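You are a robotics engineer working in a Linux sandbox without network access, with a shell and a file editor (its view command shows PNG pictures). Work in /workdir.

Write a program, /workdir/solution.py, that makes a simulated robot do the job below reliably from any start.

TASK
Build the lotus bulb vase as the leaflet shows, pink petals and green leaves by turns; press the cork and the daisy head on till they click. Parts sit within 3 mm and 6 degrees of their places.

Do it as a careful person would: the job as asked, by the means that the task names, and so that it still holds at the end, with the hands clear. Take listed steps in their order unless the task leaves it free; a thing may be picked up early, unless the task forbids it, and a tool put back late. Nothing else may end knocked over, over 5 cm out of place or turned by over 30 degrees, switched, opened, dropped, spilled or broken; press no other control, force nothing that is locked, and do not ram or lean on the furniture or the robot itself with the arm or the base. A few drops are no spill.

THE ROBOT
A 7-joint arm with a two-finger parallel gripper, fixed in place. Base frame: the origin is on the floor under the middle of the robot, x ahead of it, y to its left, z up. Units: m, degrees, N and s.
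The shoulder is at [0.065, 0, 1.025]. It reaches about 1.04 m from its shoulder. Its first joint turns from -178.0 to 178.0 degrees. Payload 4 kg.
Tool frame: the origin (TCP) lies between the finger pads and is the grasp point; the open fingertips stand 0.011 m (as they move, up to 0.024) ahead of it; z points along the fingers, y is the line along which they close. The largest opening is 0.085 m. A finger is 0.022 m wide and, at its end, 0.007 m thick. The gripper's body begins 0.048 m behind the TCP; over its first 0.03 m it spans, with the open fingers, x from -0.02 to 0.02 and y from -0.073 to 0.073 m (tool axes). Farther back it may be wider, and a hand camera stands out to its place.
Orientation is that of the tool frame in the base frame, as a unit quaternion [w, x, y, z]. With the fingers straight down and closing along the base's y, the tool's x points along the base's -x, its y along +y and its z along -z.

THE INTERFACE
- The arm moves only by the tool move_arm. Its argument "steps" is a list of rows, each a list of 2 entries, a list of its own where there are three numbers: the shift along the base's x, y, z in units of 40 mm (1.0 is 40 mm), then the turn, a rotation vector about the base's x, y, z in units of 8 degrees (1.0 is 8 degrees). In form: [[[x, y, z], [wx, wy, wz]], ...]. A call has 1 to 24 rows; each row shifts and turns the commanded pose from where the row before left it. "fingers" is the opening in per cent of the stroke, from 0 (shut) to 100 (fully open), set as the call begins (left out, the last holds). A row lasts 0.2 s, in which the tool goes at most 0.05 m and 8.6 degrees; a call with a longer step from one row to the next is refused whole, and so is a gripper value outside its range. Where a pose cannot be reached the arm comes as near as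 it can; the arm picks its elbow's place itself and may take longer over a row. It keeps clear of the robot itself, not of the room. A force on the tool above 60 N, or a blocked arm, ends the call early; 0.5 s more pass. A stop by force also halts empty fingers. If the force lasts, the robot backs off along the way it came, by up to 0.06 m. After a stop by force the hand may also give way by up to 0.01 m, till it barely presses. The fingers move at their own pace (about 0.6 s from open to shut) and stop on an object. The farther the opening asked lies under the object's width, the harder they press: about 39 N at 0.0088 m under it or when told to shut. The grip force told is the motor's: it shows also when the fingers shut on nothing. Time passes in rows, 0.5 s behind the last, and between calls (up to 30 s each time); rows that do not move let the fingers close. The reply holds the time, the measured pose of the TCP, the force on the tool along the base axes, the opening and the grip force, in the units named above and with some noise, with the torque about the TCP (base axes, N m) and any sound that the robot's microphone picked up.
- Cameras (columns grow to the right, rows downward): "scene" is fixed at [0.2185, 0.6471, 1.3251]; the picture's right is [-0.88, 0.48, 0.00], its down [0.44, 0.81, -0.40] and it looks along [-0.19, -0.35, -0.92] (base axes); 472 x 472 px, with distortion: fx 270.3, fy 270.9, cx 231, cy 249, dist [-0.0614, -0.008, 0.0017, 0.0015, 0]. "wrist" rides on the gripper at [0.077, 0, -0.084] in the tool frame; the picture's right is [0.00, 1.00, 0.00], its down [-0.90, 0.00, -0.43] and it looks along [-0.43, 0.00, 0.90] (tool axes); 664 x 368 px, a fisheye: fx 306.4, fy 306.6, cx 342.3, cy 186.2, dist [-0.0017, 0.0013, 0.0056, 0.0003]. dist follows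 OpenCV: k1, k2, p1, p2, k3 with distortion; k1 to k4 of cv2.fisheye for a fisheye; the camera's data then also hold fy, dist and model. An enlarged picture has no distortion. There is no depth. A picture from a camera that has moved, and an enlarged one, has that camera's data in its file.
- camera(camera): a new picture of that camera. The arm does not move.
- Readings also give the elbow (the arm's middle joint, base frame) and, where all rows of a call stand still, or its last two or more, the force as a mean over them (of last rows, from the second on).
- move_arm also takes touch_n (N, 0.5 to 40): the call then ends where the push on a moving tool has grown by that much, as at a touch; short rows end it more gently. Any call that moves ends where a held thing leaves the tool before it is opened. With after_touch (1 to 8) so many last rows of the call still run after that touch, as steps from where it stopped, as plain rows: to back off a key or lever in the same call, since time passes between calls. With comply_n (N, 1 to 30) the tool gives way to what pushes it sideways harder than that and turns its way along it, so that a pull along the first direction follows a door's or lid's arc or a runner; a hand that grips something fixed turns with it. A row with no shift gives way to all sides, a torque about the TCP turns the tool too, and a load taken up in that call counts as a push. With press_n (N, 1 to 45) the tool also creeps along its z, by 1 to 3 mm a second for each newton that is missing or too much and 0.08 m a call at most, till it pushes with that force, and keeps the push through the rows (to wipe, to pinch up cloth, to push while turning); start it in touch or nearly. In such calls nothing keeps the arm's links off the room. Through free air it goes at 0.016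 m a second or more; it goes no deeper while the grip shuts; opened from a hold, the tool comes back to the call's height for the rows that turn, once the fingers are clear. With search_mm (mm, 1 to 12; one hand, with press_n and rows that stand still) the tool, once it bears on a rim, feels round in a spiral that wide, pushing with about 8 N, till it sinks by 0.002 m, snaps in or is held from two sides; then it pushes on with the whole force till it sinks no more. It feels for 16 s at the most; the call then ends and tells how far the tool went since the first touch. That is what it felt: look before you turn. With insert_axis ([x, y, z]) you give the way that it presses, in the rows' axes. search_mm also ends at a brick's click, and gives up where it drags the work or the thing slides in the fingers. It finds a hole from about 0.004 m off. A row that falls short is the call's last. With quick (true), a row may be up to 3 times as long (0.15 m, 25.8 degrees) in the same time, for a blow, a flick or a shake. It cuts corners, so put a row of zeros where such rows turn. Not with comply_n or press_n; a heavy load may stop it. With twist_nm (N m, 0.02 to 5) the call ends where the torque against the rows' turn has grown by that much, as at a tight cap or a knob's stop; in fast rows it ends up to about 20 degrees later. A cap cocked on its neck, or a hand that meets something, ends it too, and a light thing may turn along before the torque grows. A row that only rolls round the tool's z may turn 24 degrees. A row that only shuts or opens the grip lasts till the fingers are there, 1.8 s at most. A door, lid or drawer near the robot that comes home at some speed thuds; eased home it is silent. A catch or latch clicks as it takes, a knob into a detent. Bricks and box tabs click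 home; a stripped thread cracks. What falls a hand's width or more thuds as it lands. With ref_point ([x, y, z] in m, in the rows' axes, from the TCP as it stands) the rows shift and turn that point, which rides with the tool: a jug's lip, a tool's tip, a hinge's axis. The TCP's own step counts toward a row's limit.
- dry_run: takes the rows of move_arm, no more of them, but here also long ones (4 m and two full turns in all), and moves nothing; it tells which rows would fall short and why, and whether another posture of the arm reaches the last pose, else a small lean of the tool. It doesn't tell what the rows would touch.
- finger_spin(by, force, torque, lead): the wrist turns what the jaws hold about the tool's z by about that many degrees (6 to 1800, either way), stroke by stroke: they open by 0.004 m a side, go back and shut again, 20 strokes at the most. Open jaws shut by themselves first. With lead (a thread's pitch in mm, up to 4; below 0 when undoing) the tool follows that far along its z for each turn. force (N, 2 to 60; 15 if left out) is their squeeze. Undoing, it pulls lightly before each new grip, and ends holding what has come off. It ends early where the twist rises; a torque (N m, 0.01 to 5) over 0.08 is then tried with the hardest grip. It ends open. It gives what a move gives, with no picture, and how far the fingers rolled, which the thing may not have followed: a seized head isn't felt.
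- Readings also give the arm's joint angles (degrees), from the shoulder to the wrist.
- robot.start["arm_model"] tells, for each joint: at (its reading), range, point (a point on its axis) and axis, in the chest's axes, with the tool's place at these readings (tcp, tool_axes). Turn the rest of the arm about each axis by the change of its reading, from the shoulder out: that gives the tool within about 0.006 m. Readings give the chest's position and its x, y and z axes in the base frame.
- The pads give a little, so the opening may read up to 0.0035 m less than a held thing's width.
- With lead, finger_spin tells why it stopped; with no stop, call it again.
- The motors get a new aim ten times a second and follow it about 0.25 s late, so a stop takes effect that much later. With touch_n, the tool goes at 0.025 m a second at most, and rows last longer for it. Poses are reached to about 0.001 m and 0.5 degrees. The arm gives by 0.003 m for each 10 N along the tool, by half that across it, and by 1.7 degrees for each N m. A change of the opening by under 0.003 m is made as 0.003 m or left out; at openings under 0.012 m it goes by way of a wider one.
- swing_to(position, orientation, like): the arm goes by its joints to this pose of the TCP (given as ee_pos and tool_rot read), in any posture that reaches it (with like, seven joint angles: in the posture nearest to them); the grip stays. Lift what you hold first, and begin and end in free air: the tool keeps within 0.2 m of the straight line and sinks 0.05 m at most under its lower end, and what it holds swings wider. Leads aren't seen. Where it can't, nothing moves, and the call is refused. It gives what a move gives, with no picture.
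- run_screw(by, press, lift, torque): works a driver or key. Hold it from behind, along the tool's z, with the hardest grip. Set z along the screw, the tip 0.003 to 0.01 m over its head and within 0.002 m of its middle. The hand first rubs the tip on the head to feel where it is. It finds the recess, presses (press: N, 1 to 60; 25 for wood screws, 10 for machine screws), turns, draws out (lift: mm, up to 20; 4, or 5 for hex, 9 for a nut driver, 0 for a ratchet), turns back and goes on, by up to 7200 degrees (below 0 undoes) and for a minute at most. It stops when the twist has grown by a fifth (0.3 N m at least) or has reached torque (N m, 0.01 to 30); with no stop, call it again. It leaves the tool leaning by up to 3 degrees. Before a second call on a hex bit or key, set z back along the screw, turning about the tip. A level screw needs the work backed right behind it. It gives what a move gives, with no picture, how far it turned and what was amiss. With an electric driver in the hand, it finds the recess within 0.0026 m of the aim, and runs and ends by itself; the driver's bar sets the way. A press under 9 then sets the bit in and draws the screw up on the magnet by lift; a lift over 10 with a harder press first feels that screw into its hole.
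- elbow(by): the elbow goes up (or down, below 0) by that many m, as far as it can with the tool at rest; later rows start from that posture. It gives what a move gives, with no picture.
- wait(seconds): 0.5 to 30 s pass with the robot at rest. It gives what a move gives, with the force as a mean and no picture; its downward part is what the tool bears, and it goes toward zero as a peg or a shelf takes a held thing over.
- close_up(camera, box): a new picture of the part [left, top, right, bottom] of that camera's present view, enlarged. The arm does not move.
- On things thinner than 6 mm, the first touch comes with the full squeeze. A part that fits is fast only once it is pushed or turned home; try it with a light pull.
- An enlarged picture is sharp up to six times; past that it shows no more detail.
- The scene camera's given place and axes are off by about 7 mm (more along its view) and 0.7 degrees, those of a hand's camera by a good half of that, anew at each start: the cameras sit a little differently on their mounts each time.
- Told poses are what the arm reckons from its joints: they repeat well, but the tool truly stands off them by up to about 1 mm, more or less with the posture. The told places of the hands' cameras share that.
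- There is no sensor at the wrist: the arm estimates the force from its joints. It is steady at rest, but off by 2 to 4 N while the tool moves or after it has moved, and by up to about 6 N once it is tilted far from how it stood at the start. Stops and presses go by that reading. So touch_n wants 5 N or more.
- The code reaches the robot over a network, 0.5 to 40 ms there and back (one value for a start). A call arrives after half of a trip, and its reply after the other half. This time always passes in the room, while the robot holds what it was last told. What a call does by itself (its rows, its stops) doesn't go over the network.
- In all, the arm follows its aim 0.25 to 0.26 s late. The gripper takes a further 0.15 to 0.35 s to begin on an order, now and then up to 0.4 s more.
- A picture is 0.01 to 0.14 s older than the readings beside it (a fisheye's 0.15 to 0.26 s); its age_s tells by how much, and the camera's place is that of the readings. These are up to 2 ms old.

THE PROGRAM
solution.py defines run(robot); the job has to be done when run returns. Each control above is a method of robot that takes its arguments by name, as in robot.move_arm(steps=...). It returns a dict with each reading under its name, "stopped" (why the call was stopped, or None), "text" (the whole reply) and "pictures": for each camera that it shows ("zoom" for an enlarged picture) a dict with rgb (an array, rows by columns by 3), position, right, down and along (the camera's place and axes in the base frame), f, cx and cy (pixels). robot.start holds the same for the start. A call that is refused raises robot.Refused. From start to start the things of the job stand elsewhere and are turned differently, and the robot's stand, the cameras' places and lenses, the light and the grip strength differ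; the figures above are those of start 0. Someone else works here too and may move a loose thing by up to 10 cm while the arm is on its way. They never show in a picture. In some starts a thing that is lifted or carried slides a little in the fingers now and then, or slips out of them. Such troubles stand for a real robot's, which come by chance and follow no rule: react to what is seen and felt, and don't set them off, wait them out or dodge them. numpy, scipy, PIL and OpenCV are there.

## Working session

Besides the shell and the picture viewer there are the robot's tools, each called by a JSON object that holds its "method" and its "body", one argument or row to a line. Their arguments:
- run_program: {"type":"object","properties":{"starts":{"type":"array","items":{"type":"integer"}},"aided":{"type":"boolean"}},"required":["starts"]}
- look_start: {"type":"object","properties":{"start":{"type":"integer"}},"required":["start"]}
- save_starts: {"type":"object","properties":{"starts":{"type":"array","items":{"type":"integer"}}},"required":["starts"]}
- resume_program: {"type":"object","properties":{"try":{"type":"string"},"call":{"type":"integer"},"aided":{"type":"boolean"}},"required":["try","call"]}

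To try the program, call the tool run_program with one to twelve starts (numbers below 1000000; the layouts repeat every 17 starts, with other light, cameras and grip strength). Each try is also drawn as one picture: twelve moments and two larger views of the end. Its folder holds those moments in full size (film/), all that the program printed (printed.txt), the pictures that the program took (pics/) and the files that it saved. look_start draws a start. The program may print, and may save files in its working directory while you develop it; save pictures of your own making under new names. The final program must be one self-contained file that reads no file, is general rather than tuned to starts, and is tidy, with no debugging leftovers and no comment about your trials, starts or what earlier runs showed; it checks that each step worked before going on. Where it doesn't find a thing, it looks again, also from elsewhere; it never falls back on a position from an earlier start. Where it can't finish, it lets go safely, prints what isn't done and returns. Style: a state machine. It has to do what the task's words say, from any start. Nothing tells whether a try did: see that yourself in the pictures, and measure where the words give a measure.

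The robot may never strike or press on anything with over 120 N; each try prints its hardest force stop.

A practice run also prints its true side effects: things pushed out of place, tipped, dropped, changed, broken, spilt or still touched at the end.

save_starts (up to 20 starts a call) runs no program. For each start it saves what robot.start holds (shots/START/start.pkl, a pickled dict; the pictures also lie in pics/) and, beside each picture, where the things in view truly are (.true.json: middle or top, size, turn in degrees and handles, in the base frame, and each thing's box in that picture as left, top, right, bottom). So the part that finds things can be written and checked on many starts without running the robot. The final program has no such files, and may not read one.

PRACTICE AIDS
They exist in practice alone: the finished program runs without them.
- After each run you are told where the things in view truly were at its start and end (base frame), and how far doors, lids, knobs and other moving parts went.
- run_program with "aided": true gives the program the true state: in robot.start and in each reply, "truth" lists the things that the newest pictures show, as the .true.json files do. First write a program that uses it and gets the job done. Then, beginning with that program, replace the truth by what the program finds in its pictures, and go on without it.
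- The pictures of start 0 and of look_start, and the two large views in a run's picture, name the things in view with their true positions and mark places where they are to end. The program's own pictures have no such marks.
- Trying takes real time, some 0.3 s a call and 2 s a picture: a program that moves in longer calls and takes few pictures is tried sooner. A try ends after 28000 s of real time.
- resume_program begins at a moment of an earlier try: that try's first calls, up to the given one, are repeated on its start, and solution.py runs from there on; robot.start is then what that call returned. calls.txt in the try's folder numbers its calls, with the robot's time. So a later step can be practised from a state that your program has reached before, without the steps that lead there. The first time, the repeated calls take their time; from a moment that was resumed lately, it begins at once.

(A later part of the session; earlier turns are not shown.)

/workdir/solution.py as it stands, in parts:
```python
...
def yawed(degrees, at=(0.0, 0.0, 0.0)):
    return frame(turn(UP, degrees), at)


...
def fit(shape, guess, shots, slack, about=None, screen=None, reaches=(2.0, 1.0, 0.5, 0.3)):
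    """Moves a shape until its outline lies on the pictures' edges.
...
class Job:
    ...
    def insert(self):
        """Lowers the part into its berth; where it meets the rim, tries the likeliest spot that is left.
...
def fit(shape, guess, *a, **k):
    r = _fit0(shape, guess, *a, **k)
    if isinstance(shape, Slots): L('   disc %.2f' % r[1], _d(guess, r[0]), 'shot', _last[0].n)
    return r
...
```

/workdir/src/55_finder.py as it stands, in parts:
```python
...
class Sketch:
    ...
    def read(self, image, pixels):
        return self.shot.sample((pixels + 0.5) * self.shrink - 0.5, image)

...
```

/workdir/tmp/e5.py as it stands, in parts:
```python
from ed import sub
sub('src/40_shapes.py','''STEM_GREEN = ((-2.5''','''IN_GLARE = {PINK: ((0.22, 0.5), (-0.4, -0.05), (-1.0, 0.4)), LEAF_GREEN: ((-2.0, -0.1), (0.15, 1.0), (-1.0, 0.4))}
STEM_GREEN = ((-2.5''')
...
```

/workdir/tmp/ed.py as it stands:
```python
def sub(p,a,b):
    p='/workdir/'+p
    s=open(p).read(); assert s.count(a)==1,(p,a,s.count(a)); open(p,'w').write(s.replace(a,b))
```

```bash
cd /workdir; cat src/70_job.py
```

```text
# --------------------------------------------------------------------------------------- job

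# What a part is fitted to, its seats in that thing's frame, how far it slides in, how far short of the seat it may
# be let go, how far aside it is held so that the camera sees past it, whether it clicks, and the push (N) that gets it on.
Fitting = namedtuple("Fitting", "base seats entry spare aside clicks force", defaults=[0.0, 0.0, False, 0.0])

FITTINGS = {
    "large ring": Fitting("disc", [frame(origin=4 * MM * UP)], 8 * MM, spare=0.5 * MM),
    "bulb": Fitting("disc", [frame(origin=-2 * MM * UP)], 10 * MM),
    "small ring": Fitting("bulb", [frame(origin=79.5 * MM * UP)], 34 * MM, spare=0.7 * MM),
    "cork": Fitting("bulb", [frame(origin=100 * MM * UP)], 10 * MM, spare=MM, aside=0.015, clicks=True),
    "petal": Fitting("disc", DISC.seats[0::2], Disc.SLOT_DEPTH),
    "leaf": Fitting("disc", DISC.seats[1::2], Disc.SLOT_DEPTH),
    "stem": Fitting("cork", [frame(origin=4 * MM * UP)], 18 * MM),
    "daisy": Fitting("stem", [frame(origin=70 * MM * UP)], 8 * MM, spare=3 * MM, aside=0.03, clicks=True, force=35.0),
}


class Job:
    """The state machine.  Each state is a method that returns the next state, or None at the end.

    survey -> choose -> (locate) -> approach -> grasp -> carry -> insert -> (straighten) -> release -> check -> accept -> choose

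    `accept` first sends a part that has not clicked to `press`, and a leaning daisy to `centre`.  A part that can't be
    fitted as it lies is taken to a stopover (`set_down`), and from there taken anew.  After a setback `recover` goes on
    with find_base, drag, back_out (-> put_down) or stand_back, and with give_up when its patience is used up.
    """
    HOVER, RIM, SQUEEZE, PRESS, PATIENCE = 14 * MM, 2.3 * MM, 9 * MM, 53.0, 60
    OFFSETS = np.array(list(product(np.linspace(-3.6, 3.6, 25), repeat=2))) * MM
    NUDGES = np.r_[1.5 * heading(np.arange(0, 360, 60)), 3 * heading(np.arange(0, 360, 30))] * MM

    def __init__(self, robot):
        self.arm = Arm(robot)
        self.camera, self.scene = Camera(self.arm), Scene(table=self.arm.pose[2, 3] - 0.2)
        self.planner = Planner(self.arm, self.camera, self.scene)
        self.lookout = Lookout(self.planner)
        self.seated, self.once_seated = {}, set()
        self.setbacks, self.back_outs, self.centrings = Counter(), 0, 0
        self.part = self.plan = self.held = self.shoved = None

    # ---- what is where

    @property
    def fitting(self):
        return FITTINGS[self.part.name]

    def waiting(self):
        return [part for part in self.scene.parts if part not in self.seated]

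    def free_seats(self, name):
        fitting = FITTINGS[name]
        base = next(thing for thing in [self.scene.disc] + self.scene.parts if thing.name == fitting.base)
        taken = [berth.seat for part, berth in self.seated.items() if part.name == name]
        return [Berth(base, local, fitting.entry, fitting.spare, seat) for seat, local in enumerate(fitting.seats)
                if seat not in taken and base.pose is not None]

    def in_turn(self, state):
        """This state, unless an earlier part has to be fitted again first."""
        return state if self.waiting()[0].name == self.part.name else self.choose

    def stopovers(self):
        return (self.planner.stick_stands if isinstance(self.part.shape, Stick) else self.planner.resting_places)(self.part)

    def nearest_seat(self, pose):
        return min(self.free_seats(self.part.name), key=lambda berth: length(origin(berth.pose) - origin(pose)))

    def in_seat(self):
        """Whether the part sits in a seat; one that has to click may still stand a little proud."""
        seat, pose = self.nearest_seat(self.part.pose).pose, self.part.pose
        distance, angle = gap(self.part.shape.twin(seat, pose), pose)
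        return distance < (7 * MM if self.fitting.clicks else 3 * MM) and angle < 6.5

    def sag(self):
        """How far the daisy's boss stands aside from the cork's axis."""
        stem = self.nearest_seat(self.part.pose).base
        return (self.part.shape.middle(self.part.pose) - origin(self.seated[stem].pose)) * [1, 1, 0]

    @staticmethod
    def likely_poses(shape, seat):
        """The ways in which a part may sit in its seat: sticks and the stem have play, and lean."""
        if isinstance(shape, Stick):
            return [seat @ frame(turn([1, 0, 0], lean)) for lean in (-3, 3)]
        if shape not in (STEM, DAISY):
            return [seat]
        foot = inverse(FITTINGS["daisy"].seats[0]) if shape is DAISY else frame()
        return [seat] + [seat @ foot @ frame(turn(heading(way), 2.5)) @ inverse(foot) for way in range(0, 360, 60)]

    def move_along(self, thing, pose):
        """Gives a thing a new pose, and with it everything that is fitted to it."""
        for part, berth in self.seated.items():
            if berth.base is thing:
                self.move_along(part, pose @ inverse(thing.pose) @ part.pose)
        thing.pose = pose

    def unseat(self, part):
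        """Takes a part, and all that was fitted to it, off the list of what is done."""
        for other in [other for other, berth in self.seated.items() if berth.base is part]:
            self.unseat(other)
        del self.seated[part]
        part.forget()

    def measure_seated(self, part):
        guesses, slack = [part.pose], (0.5, 0.5, 0.5, 0.3, 0.3, 0.1)
        if part.shape is BULB:
            guesses += [shifted(part.pose, nudge) for nudge in self.NUDGES]
        if part.shape is STEM:
            guesses, slack = guesses + self.likely_poses(STEM, self.seated[part].pose), (0.3, 0.3, 0.3, 2, 2, 0.1)
        seen = self.lookout.measure(part, guesses, slack)
        return Sighting(seen.merit, seen.pose)

    def sight(self, berth):
        """Measures the things that carry a berth from the lowest up, as far as they are in view; the highest has to show."""
        stack, missing = [berth.base] * (berth.base is not self.scene.ground), []
        while stack and stack[0] in self.seated:
            stack.insert(0, self.seated[stack[0]].base)
        for base in stack:
            if base not in self.seated:
                seen = self.lookout.measure_base(base, origin(base.pose if base is self.scene.disc else berth.pose))
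            elif self.lookout.in_view(base) > 0.2:
                seen = self.measure_seated(base)
            else:
                continue
            missing = [] if seen.merit > 0.4 else missing + [base]
            if not missing:
                self.move_along(base, seen.pose)
        if missing and missing[0] in self.seated and self.back_outs:
            self.unseat(missing[0])
            raise Setback(f"the {missing[0].name} has come out")
        if missing:
            self.shoved = stack[0]
            raise Shoved(f"the {missing[0].name} is not where it was")

    def target(self):
        return self.part.shape.twin(self.plan.berth.pose, self.plan.release @ self.held)

    def hand_for(self, short, aside=(0, 0)):
        """The hand's pose that holds the part this far short of its berth."""
        return shifted(self.target() @ frame(origin=[*aside, 0]), short * self.plan.berth.way_out) @ inverse(self.held)

    def hover(self):
        """The hand's pose over the berth, just high enough for the camera to see all of the held part."""
        hands = [self.hand_for(self.plan.berth.entry + self.HOVER + higher) for higher in (0, 0.02, 0.04, 0.06)]
        hands = [shifted(hand, -self.fitting.aside * unit(hand[:3, 0] * [1, 1, 0])) for hand in hands]
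        screen, points = self.scene.screen(self.part), place(self.held, self.part.shape.balls[:, :3])
        return min(hands, key=lambda hand: (self.arm.ease(hand) < 0, screen(place(hand, points), origin(hand @ self.camera.mount)).sum()))

    def offset(self):
        """Where the held part is, seen from its berth."""
        return origin(inverse(self.target()) @ self.arm.pose @ self.held)

    def holding(self):
        return self.held is not None and self.arm.opening > self.plan.grip.width - self.SQUEEZE + 2.5 * MM

    def hold_on(self):
        if not self.holding():
            raise Setback(f"the {self.part.name} slipped out")

    def replan(self, seats):
        """Chooses anew where to take the held part."""
        self.plan = self.planner.plan(self.part, seats, self.stopovers, Grip(inverse(self.held), self.plan.grip.width, 0.0))

    def bring(self, hand):
        if self.holding():
            self.planner.travel(hand, (self.part,), place_balls(self.held, self.part.shape.balls))
        else:
            self.planner.travel(hand)

    # ---- states

    def survey(self):
        arm = self.arm
        arm.unfold(self.lookout.perch(azimuth(origin(arm.pose) - arm.shoulder)))
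        arm.raise_elbow()
        self.lookout.survey()
        return self.choose

    def choose(self):
        waiting = self.waiting()
        if not waiting:
            return self.leave
        alike = [part for part in waiting if part.name == waiting[0].name]
        self.part = min(alike, key=lambda part: (self.setbacks[part] // 10, part.last is None, part.pose is None))
        self.arm.clicked = self.part in self.once_seated
        return self.approach if self.part.pose is not None else self.locate

    def locate(self):
        """Looks for the part where it may be; one that was lost over its seat may have fallen in."""
        part, leads = self.part, []
        if part.last is not None:
            seat, leads = self.nearest_seat(part.last).pose, [[part.last]]
            if length((origin(seat) - origin(part.last))[:2]) < 0.045:
                spun = [seat @ yawed(angle) for angle in part.shape.spins[1:]]
                leads.insert(0, self.likely_poses(part.shape, seat) + spun + [part.last])
        self.lookout.search(part, leads)
        return self.accept if self.in_seat() else self.choose

    def approach(self):
        part, planner = self.part, self.planner
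        for _ in range(4):
            plan = planner.plan(part, self.free_seats(part.name), self.stopovers)
            planner.set_fingers(plan.opening)
            planner.travel(along(plan.hand, -planner.BACK_OFF))
            if not self.lookout.confirm(part):
                planner.failed.append(plan.hand)
                raise Setback(f"the {part.name} is not where it was")
            hand = part.shape.twin(part.pose, plan.hand @ inverse(plan.grip.hand)) @ plan.grip.hand
            distance, angle = gap(hand, plan.hand)
            if distance < 8 * MM and angle < 10 and np.isfinite(planner.effort(hand[None], (plan.opening,), (part,), least=-MM)[0]):
                self.plan = plan._replace(hand=hand)
                return self.grasp
        raise Setback(f"the {part.name} looks different each time")

    def grasp(self):
        arm, part, hand, grip = self.arm, self.part, self.plan.hand, self.plan.grip
        arm.follow([along(hand, -0.035), along(hand, -0.022)], step=0.01)
        arm.follow([along(hand, -3 * MM)], step=4 * MM, touch_n=7)
        if not arm.stopped:
            arm.settle(along(hand, -3 * MM), -axis_of(hand), 0.5 * MM)
            arm.follow([hand], step=1.5 * MM, touch_n=7)
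        if gap(arm.pose, hand)[0] > 2 * MM:
            self.planner.failed.append(hand)
            raise Setback(f"the fingers met something on the way to the {part.name}")
        if grip.sink.any():
            arm.follow([hand @ frame(origin=grip.sink)], step=1.5 * MM)
        arm.grip(grip.width - self.SQUEEZE)
        if abs(arm.opening - grip.width + MM) > 4 * MM:
            self.planner.failed.append(hand)
            raise Setback(f"the fingers missed the {part.name}")
        held = inverse(arm.pose) @ part.pose
        self.held = shifted(held, [0, -place(held, origin(grip.hand)[2] * UP)[1], 0])
        arm.clicked, self.back_outs = False, 0
        self.once_seated.discard(part)
        way = axis_of(part.pose) if tilt_of(part.pose) < 30 else UP
        if not arm.follow([shifted(arm.aim, 0.024 * way)], step=4 * MM):
            raise Setback(f"the {part.name} did not come along")
        return self.carry

    def carry(self):
        arm, part, berth = self.arm, self.part, self.plan.berth
        self.hold_on()
        self.bring(self.hover())
        seen = self.lookout.measure_held(part, self.held)
        self.hold_on()
        if seen.score > Lookout.PRESENT:
            part.pose, self.held = seen.pose, inverse(arm.pose) @ seen.pose
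        elif berth.entry:
            raise Setback(f"the {part.name} does not show in the fingers")
        self.sight(berth)
        if np.isinf(self.planner.effort(self.hand_for(berth.spare)[None], (arm.opening,), (part,), least=-2.5 * MM)[0]):
            raise Setback(f"the {part.name} has turned in the fingers")
        return self.insert if berth.entry else self.set_down

    def set_down(self):
        self.arm.follow([self.hand_for(9 * MM), self.hand_for(-MM)], step=1.5 * MM, touch_n=5)
        return self.release

    def insert(self):
        """Lowers the part into its berth; where it meets the rim, tries the likeliest spot that is left.

        The stem tips away from a miss, so it gets only a few tries before it is looked at anew.
        """
        arm, berth, back = self.arm, self.plan.berth, self.plan.berth.way_out
        flat = isinstance(self.part.shape, Stick)
        spread = np.array([0.6 if flat else 1.0, 1.0]) * MM
        uphill = -unit(self.target()[2, :2]) * MM * (tilt_of(berth.pose) > 15)
        chances = (1 + length(self.OFFSETS / spread) ** 2 / 4) ** -2.5
        for _ in range(2 if berth.base.shape is STEM else 5 if uphill.any() else 8):
            aside = self.OFFSETS[chances.argmax()] - 0.4 * uphill
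            above = self.hand_for(berth.entry + 2 * MM, aside)
            if arm.follow([shifted(above, 3.9 * MM * back), above], step=1.5 * MM, touch_n=9):
                arm.settle(above, back, 0.25 * MM, origin(self.held))
            self.hold_on()
            if arm.stopped:
                raise Setback(f"the {self.part.name} touched too early")
            touches = self.feel_in(aside, uphill)
            if arm.clicked or self.offset()[2] < berth.spare + (4.5 * MM if flat else 2.5 * MM):
                return self.straighten if berth.base.shape is STEM else self.release
            for touch in touches:
                miss = (self.OFFSETS - touch[:2]) * spread / MM ** 2
                chances *= 1 - 0.9 * np.exp(-length(miss / 0.65) ** 2)
            if self.offset()[2] < berth.entry - self.RIM:
                chances *= np.exp(-length(miss) ** 2)
            arm.follow([shifted(arm.aim, (berth.entry + 4 * MM - self.offset()[2]) * back)], step=2 * MM)
        raise Setback(f"the {self.part.name} does not go in")

    def lower(self, aside, force):
        """Lowers the part over a spot until it touches; returns where it then is."""
        self.arm.follow([self.hand_for(min(self.plan.berth.spare, MM) - 2.5 * MM, aside)], step=MM, touch_n=force)
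        self.hold_on()
        return self.offset()

    def try_again(self, force, by=(0, 0), rock=0.0):
        """Lowers the part once more, after a step aside or after rocking it about its foot."""
        foot = frame(origin=3 * MM * UP)
        aside = self.offset()[:2] + by
        self.held = self.held @ foot @ frame(turn([1, 0, 0], rock)) @ inverse(foot)
        self.arm.follow([self.hand_for(self.offset()[2], aside)])
        return self.lower(aside, force)

    def feel_in(self, aside, uphill):
        """Works the part in at one spot; returns the places where it was held up.

        On the low rim of a slanted slot it steps uphill till the high wall catches it.  A stick that jams is rocked.
        """
        berth, touches = self.plan.berth, [self.lower(aside, 5)]
        rim = berth.entry - self.RIM
        while uphill.any() and touches[-1][2] > rim and len(touches) < 4:
            touches.append(self.try_again(5, by=0.9 * uphill))
        if berth.spare + MM < touches[-1][2] < rim:
            touches.append(self.try_again(6))
        for rocks in ((2, 1.5, 1.5), (-4, -1.5, -1.5)) if isinstance(self.part.shape, Stick) else [[0]]:
            for rock in rocks:
                if not berth.spare + 2 * MM < touches[-1][2] < rim:
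                    break
                touches.append(self.try_again(7, rock=rock))
                if touches[-1][2] > touches[-2][2] - 0.7 * MM:
                    break
        if self.fitting.force and not self.arm.clicked:
            self.arm.push(-berth.way_out, self.fitting.force, touches[-1][2] + 4 * MM)
            self.hold_on()
        return touches

    def straighten(self):
        """Stands the stem upright by the head that is now on it."""
        stem, short = self.plan.berth.base, self.offset()[2]
        stem.pose = level(stem.pose)
        self.arm.follow([self.hand_for(short)], step=0.7 * MM)
        self.arm.follow([shifted(self.arm.aim, origin(self.hand_for(short)) - origin(self.arm.pose))], step=0.7 * MM)
        return self.release

    def release(self):
        self.let_go()
        if self.plan.berth.seat is None:
            self.part.pose = self.part.pose if self.plan.berth.entry else self.scene.laid(self.part.shape, self.part.pose)
            self.setbacks[self.part] += 1
            return self.in_turn(self.approach) if self.setbacks[self.part] <= self.PATIENCE else self.give_up
        return self.check

    def let_go(self):
        arm = self.arm
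        if self.held is not None:
            self.part.pose, self.held = arm.pose @ self.held, None
        arm.grip(self.plan.grip.width + self.planner.LET_GO)
        arm.follow([along(arm.aim, -0.01)], step=4 * MM)
        arm.follow([along(arm.aim, 0.01 - self.planner.BACK_OFF)], step=0.012)

    def check(self):
        part, berth = self.part, self.nearest_seat(self.part.pose)
        self.arm.grip(self.plan.grip.width + 0.02)
        if not self.fitting.clicks:
            self.sight(berth)
        seats = self.likely_poses(part.shape, part.shape.twin(berth.pose, part.pose))
        guesses = [along(seat, proud * MM) for proud in (0, 3, 6, 10) for seat in seats]
        seen = self.lookout.measure(part, guesses, (0.7, 0.7, 1.5, 2, 2, 3))
        part.pose = seen.pose
        if seen.score < Lookout.PRESENT or not self.in_seat():
            raise Setback(f"the {part.name} does not sit as it should")
        return self.accept

    def accept(self):
        if self.fitting.clicks and not self.arm.clicked:
            return self.press
        if self.part.shape is DAISY and length(self.sag()) > 2 * MM and self.centrings < 3:
            return self.centre
        self.seated[self.part] = self.nearest_seat(self.part.pose)
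        self.once_seated.add(self.part)
        return self.choose

    def centre(self):
        """Stands a leaning daisy up: the fingers come together round the place where its boss ought to be."""
        arm, planner, grip, sag = self.arm, self.planner, DAISY.grips[0], self.sag()
        self.centrings += 1
        upright = shifted(level(self.part.pose), MM * UP - sag)
        hand = planner.easiest([upright @ yawed(azimuth(sag) + side) @ grip.hand for side in (-90, 90)], 0.035, (self.part,))
        planner.set_fingers(0.035)
        planner.travel(along(hand, -0.03))
        arm.follow([along(hand, -0.012), hand], step=4 * MM)
        arm.settle(hand, UP, 0.3 * MM)
        arm.grip(grip.width + 4 * MM)
        arm.grip(grip.width + 0.5 * MM)
        self.let_go()
        return self.check

    def press(self):
        """Presses on the part's top with shut fingers."""
        arm, part, planner = self.arm, self.part, self.planner
        top = place(part.pose, part.shape.profile[-1, 1] * UP)
        hand = planner.easiest([hand_at(hand_turn(yaw), top, fingertip(0) + 3 * MM) for yaw in range(0, 360, 15)], 0)
        planner.travel(along(hand, -0.03))
        arm.grip(0)
        arm.follow([along(hand, -0.012), hand], step=4 * MM)
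        arm.settle(hand, UP, 0.3 * MM, fingertip(0) * UP)
        arm.push(-UP, self.PRESS, 16 * MM)
        arm.follow([along(hand, -planner.BACK_OFF)], step=0.01)
        if not arm.clicked:
            raise Setback(f"the {part.name} did not click")
        return self.check

    def leave(self):
        if self.scene.disc.pose is not None:
            self.lookout.overview(azimuth(origin(self.scene.disc.pose) - self.arm.shoulder))

    # ---- setbacks

    def recover(self, state, trouble):
        print(f"Setback: {trouble}")
        self.setbacks[self.part] += {Lost: 21, OutOfGrasp: 3}.get(type(trouble), 1)
        if state in (self.give_up, self.leave):
            return self.leave if state == self.give_up else None
        if self.setbacks[self.part] > self.PATIENCE:
            return self.give_up
        if self.part is None:
            return self.survey
        if isinstance(trouble, Shoved):
            return self.find_base
        if isinstance(trouble, OutOfGrasp) and not self.holding():
            return self.drag
        return self.back_out if self.holding() else self.stand_back

    def find_base(self):
        """Finds the shoved disc or board from both sides, past whatever the hand holds, and then measures it."""
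        scene, base, shots = self.scene, self.shoved, []
        for aside in (-22, 22):
            self.bring(self.lookout.perch(azimuth(origin(scene.disc.pose) - self.arm.shoulder) + aside))
            self.arm.rest()
            shots.append(self.camera.wide())
        shown, pose = (spot_rim(shots, base.pose, 0.2) if base is scene.disc else
                       spot_boards(shots, scene, self.lookout.white)[scene.boards.index(base)])
        if shown < 0.45:
            raise Setback(f"the {base.name} does not show")
        self.move_along(base, pose)
        shown, pose = self.lookout.measure_base(base, origin(base.pose))
        if shown > 0.4:
            self.move_along(base, pose)
        return self.back_out if self.holding() else self.stand_back

    def drag(self):
        """Drags the part into the open with the shut fingertips."""
        arm, part = self.arm, self.part
        start, end = self.planner.drag(part)
        self.planner.failed.append(start)
        self.planner.set_fingers(0)
        self.planner.travel(shifted(start, 0.015 * UP))
        arm.follow([shifted(start, -6 * MM * UP)], step=1.5 * MM, touch_n=5)
        pressed = shifted(arm.pose, -2.5 * MM * UP)
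        arm.follow([pressed], step=1.5 * MM)
        arm.follow([shifted(pressed, origin(end) - origin(start))], step=3 * MM, touch_n=12)
        part.pose = shifted(part.pose, (origin(arm.pose) - origin(start)) * [1, 1, 0])
        arm.follow([shifted(arm.pose, 0.015 * UP)], step=4 * MM)
        return self.stand_back

    def back_out(self):
        """Draws the held part back, and chooses anew where to take it; later on, a stopover, where it is gripped anew."""
        pose = self.arm.pose @ self.held
        self.arm.follow([shifted(self.arm.aim, 0.012 * (axis_of(pose) if tilt_of(pose) < 30 else UP))], step=4 * MM)
        self.planner.failed.append(self.plan.release)
        self.back_outs += 1
        if self.back_outs < 5:
            with suppress(OutOfGrasp):
                self.replan(self.free_seats(self.part.name) if self.back_outs < 3 else [])
                return self.carry
        return self.put_down

    def put_down(self):
        """Sets the held part down in a free spot, however it sits in the fingers."""
        self.bring(self.planner.landing(self.part, self.held))
        self.touch_down()
        return self.stand_back

    def touch_down(self):
        self.arm.follow([shifted(self.arm.aim, (self.scene.table - self.arm.aim[2, 3]) * UP)], step=2 * MM, touch_n=6)
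        self.let_go()

    def stand_back(self):
        """Takes the empty hand out of the way, to look for the part again."""
        arm, part = self.arm, self.part
        if self.held is not None:
            part.pose, self.held = self.scene.dropped(part.shape, arm.pose @ self.held), None
        arm.grip(arm.opening + 8 * MM)
        arm.follow([along(arm.aim, -0.03)], step=0.006)
        arm.grip(max(arm.opening, 0.04))
        part.forget()
        return self.in_turn(self.locate)

    def give_up(self):
        """Sets down what the hand still holds."""
        if self.holding():
            with suppress(Setback):
                self.bring(self.planner.landing(self.part, self.held))
            self.touch_down()
        return self.leave


def run(robot):
    job = Job(robot)
    state = job.survey
    while state is not None:
        try:
            state = state()
        except Exception as trouble:  # whatever goes wrong, the hand has to end clear and empty
            state = job.recover(state, trouble)
    missing = [part.name for part in job.waiting()]
    print("Not done: " + ", ".join(missing) + "." if missing else "The vase is built.")
```

```bash
cd /workdir; sed -n 100,115p src/55_finder.py; head -30 src/10_geometry.py; cat > tmp/unused.py <<'E'
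import ast,re,collections
src=open('solution.py').read(); t=ast.parse(src)
defs=set()
for n in ast.walk(t):
    if isinstance(n,(ast.FunctionDef,ast.ClassDef)): defs.add(n.name)
    elif isinstance(n,ast.Name) and isinstance(n.ctx,ast.Store): defs.add(n.id)
    elif isinstance(n,ast.Attribute) and isinstance(n.ctx,ast.Store): defs.add(n.attr)
    elif isinstance(n,ast.alias): defs.add((n.asname or n.name).split('.')[0])
    elif isinstance(n,ast.arg): defs.add(n.arg)
c=collections.Counter(re.findall(r'[A-Za-z_]\w*',src))
print('once:',[d for d in defs if c[d]<2])
for f in ast.walk(t):
    if isinstance(f,ast.FunctionDef):
        st={n.id for n in ast.walk(f) if isinstance(n,ast.Name) and isinstance(n.ctx,ast.Store)}|{a.arg for a in f.args.args}
        ld={n.id for n in ast.walk(f) if isinstance(n,ast.Name) and isinstance(n.ctx,ast.Load)}
        u=st-ld-{'_','self'}
        if u: print(f.name,f.lineno,u)
print([ (i+1,len(l)) for i,l in enumerate(src.split('\n')) if len(l)>138])
E
./build.sh; python3 tmp/unused.py; grep -n -i -E "trial|start [0-9]|run [0-9]|earlier run|debug|TODO|open\(|pickle|imwrite" solution.py
```

```text
    wood, allowed = likeness(above.rgb, white, PALE_WOOD), 1.0
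    patches = [(-0.12, 0.12, -0.12, 0.12, 4), (-0.15, -0.13, -0.12, 0.12, -1), (0.13, 0.15, -0.12, 0.12, -1),
               (-0.12, 0.12, -0.15, -0.13, -1), (-0.12, 0.12, 0.13, 0.15, -1)]
    found = []
    for _ in scene.boards:
        rough = above.best_stamp(wood, patches, range(0, 90, 3), allowed).pose
        allowed = allowed * (length(above.points - origin(rough)) > 0.22)
        guesses, slack = [along(rough @ yawed(yaw), -Board.THICKNESS * MM) for yaw in (0, 90)], (8, 8, 0.1, 0.01, 0.01, 3)
        bare = max((refit(Board([]), guess, shots, (-8, 0, 8), (-4, 4), slack, (12, 8, 4, 2, 1)) for guess in guesses), key=first)
        found.append([max((fit(board.shape, bare.pose @ yawed(yaw), shots, slack, reaches=(4, 2, 1))[::-1] for yaw in (0, 180)), key=first)
                      for board in scene.boards])
    straight, crossed = (found[0][0], found[1][1]), (found[1][0], found[0][1])
    return [Sighting(*result) for result in max(straight, crossed, key=lambda pair: pair[0][0] + pair[1][0])]


def spot_leaflet(shots, scene, white, shoulder):
"""Builds the lotus bulb vase: ring, bulb, ring, cork, petals, leaves, stem, daisy head.

Every part is found in the hand camera's pictures by fitting its known outline, is looked at again
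in the fingers, and is checked in its place before the next one is fetched.  Lengths are in metres
and angles in degrees; a pose is a 4 x 4 matrix.
"""
from collections import Counter, namedtuple
from contextlib import suppress
from functools import lru_cache
from itertools import chain, product
from operator import itemgetter

import cv2
import numpy as np
from scipy import ndimage
from scipy.optimize import least_squares
from scipy.spatial.transform import Rotation

MM = 0.001
UP = np.array([0.0, 0.0, 1.0])
first, inverse = itemgetter(0), np.linalg.inv


class Setback(Exception):
    """A step did not work; the state machine looks again and retries."""


class Lost(Setback):
    """A part was not found anywhere on the table."""

once: []
spot_leaflet 1162 {'support'}
marks_from 628 {'eye'}
above 631 {'sunk'}
pieces 683 {'tangents'}
outline 804 {'eye'}
outline 830 {'eye'}
outline 846 {'eye'}
[(1156, 139)]
```

```bash
cd /workdir; python3 - <<'E'
import sys; sys.path.insert(0,'tmp')
from ed import sub
sub('src/55_finder.py','''        found.append([max((fit(board.shape, bare.pose @ yawed(yaw), shots, slack, reaches=(4, 2, 1))[::-1] for yaw in (0, 180)), key=first)
                      for board in scene.boards])''','''        turned = [bare.pose, bare.pose @ yawed(180)]
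        found.append([max((fit(board.shape, guess, shots, slack, reaches=(4, 2, 1))[::-1] for guess in turned), key=first)
                      for board in scene.boards])''')
E
./build.sh; sed -n 1155,1185p solution.py; sed -n 622,640p solution.py; sed -n 680,690p solution.py
```

```text
        bare = max((refit(Board([]), guess, shots, (-8, 0, 8), (-4, 4), slack, (12, 8, 4, 2, 1)) for guess in guesses), key=first)
        turned = [bare.pose, bare.pose @ yawed(180)]
        found.append([max((fit(board.shape, guess, shots, slack, reaches=(4, 2, 1))[::-1] for guess in turned), key=first)
                      for board in scene.boards])
    straight, crossed = (found[0][0], found[1][1]), (found[1][0], found[0][1])
    return [Sighting(*result) for result in max(straight, crossed, key=lambda pair: pair[0][0] + pair[1][0])]


def spot_leaflet(shots, scene, white, shoulder):
    """The leaflet stands behind the disc and faces the robot."""
    middle = origin(scene.disc.pose) - Disc.THICKNESS * UP
    above = Map(shots, middle, 0.6, 4 * MM)
    away, half = azimuth(middle - shoulder), Leaflet.WIDTH / 2
    patches = [(-half, half, 0, 0.03, 3), (-half, half, -0.02, 0, -3),
               (-half - 0.03, -half, -0.01, 0.015, -1), (half, half + 0.03, -0.01, 0.015, -1)]
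    rough = above.best_stamp(likeness(above.rgb, white, WHITE), patches, away - 90 + np.arange(-45, 46, 2.5),
                             (above.points - middle) @ heading(away) > 0)
    pose, support = fit(scene.leaflet.shape, rough.pose, shots, (10, 10, 0.1, 0.01, 0.01, 2), reaches=(12, 8, 4, 2, 1))
    return Sighting(rough.merit, pose)


class Sketch:
    """A shot reduced to what the search for parts needs: colours, and the directions of its edges."""
    PIXELS_PER_METRE = 2000

    def __init__(self, shot, scene, white, middle=None):
        self.shot, self.scene = shot, scene
        self.scale = shot.scale(shot.at_height(shot.size / 2, scene.table + 0.025) if middle is None else middle)
        self.shrink = min(1.0, self.PIXELS_PER_METRE / self.scale)
        rgb = cv2.resize(shot.image, None, fx=self.shrink, fy=self.shrink, interpolation=cv2.INTER_AREA)
        dx, dy = (cv2.Sobel(np.log(rgb + 25), -1, *order) / 8 for order in ((1, 0), (0, 1)))
    """
    tint, marks, patch = None, (), None
    balls, solids = np.zeros((0, 4)), ()
    turns, spins, tilts = np.arange(360), [0], range(0, 181, 15)
    grips, rests, topples, mouths = (), (), (), ()

    def marks_from(self, eye):
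        return self.marks

    def above(self, sunk):
        """The shape as it shows when it stands this deep in a holder."""
        return self

    def middle(self, pose):
        return place(pose, 0.5 * (self.balls[:, :3].min(0) + self.balls[:, :3].max(0)))

    def extent(self):
        return (length(self.balls[:, :3] - self.middle(frame())) + self.balls[:, 3]).max()

        radius = np.interp(path[..., 2], self.profile[:, 1] + 1e-9 * np.arange(len(self.profile)), self.profile[:, 0], 0, 0)
        return (length(path[..., :2]) < radius - 0.08 * MM).any(1)

    def pieces(self, eye):
        points, tangents, normals = self.flanks
        cosine = ((normals * points).sum(1) - normals[:, 2] * eye[2]) / (normals[:, 0] * length(eye[:2]) + 1e-12)
        edge = np.abs(cosine) < 1
        pieces = [self.rims]
        for sign in (-1, 1):
            outward = heading(azimuth(eye) + sign * np.degrees(np.arccos(cosine[edge])))
            columns = [column[edge, :1] * outward + column[edge, 2:] * UP for column in self.flanks]
```

```bash
cd /workdir; python3 - <<'E'
import sys; sys.path.insert(0,'tmp')
from ed import sub
sub('src/55_finder.py','pose, support = fit(scene.leaflet.shape','pose, _ = fit(scene.leaflet.shape')
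sub('src/40_shapes.py','points, tangents, normals = self.flanks\n        cosine','points, _, normals = self.flanks\n        cosine')
E
./build.sh; python3 tmp/unused.py; rm -rf tmp/src_071; cp -r src tmp/src_071; cp solution.py tmp/solution_071.py
```

```text
once: []
marks_from 628 {'eye'}
above 631 {'sunk'}
outline 804 {'eye'}
outline 830 {'eye'}
outline 846 {'eye'}
[]
```

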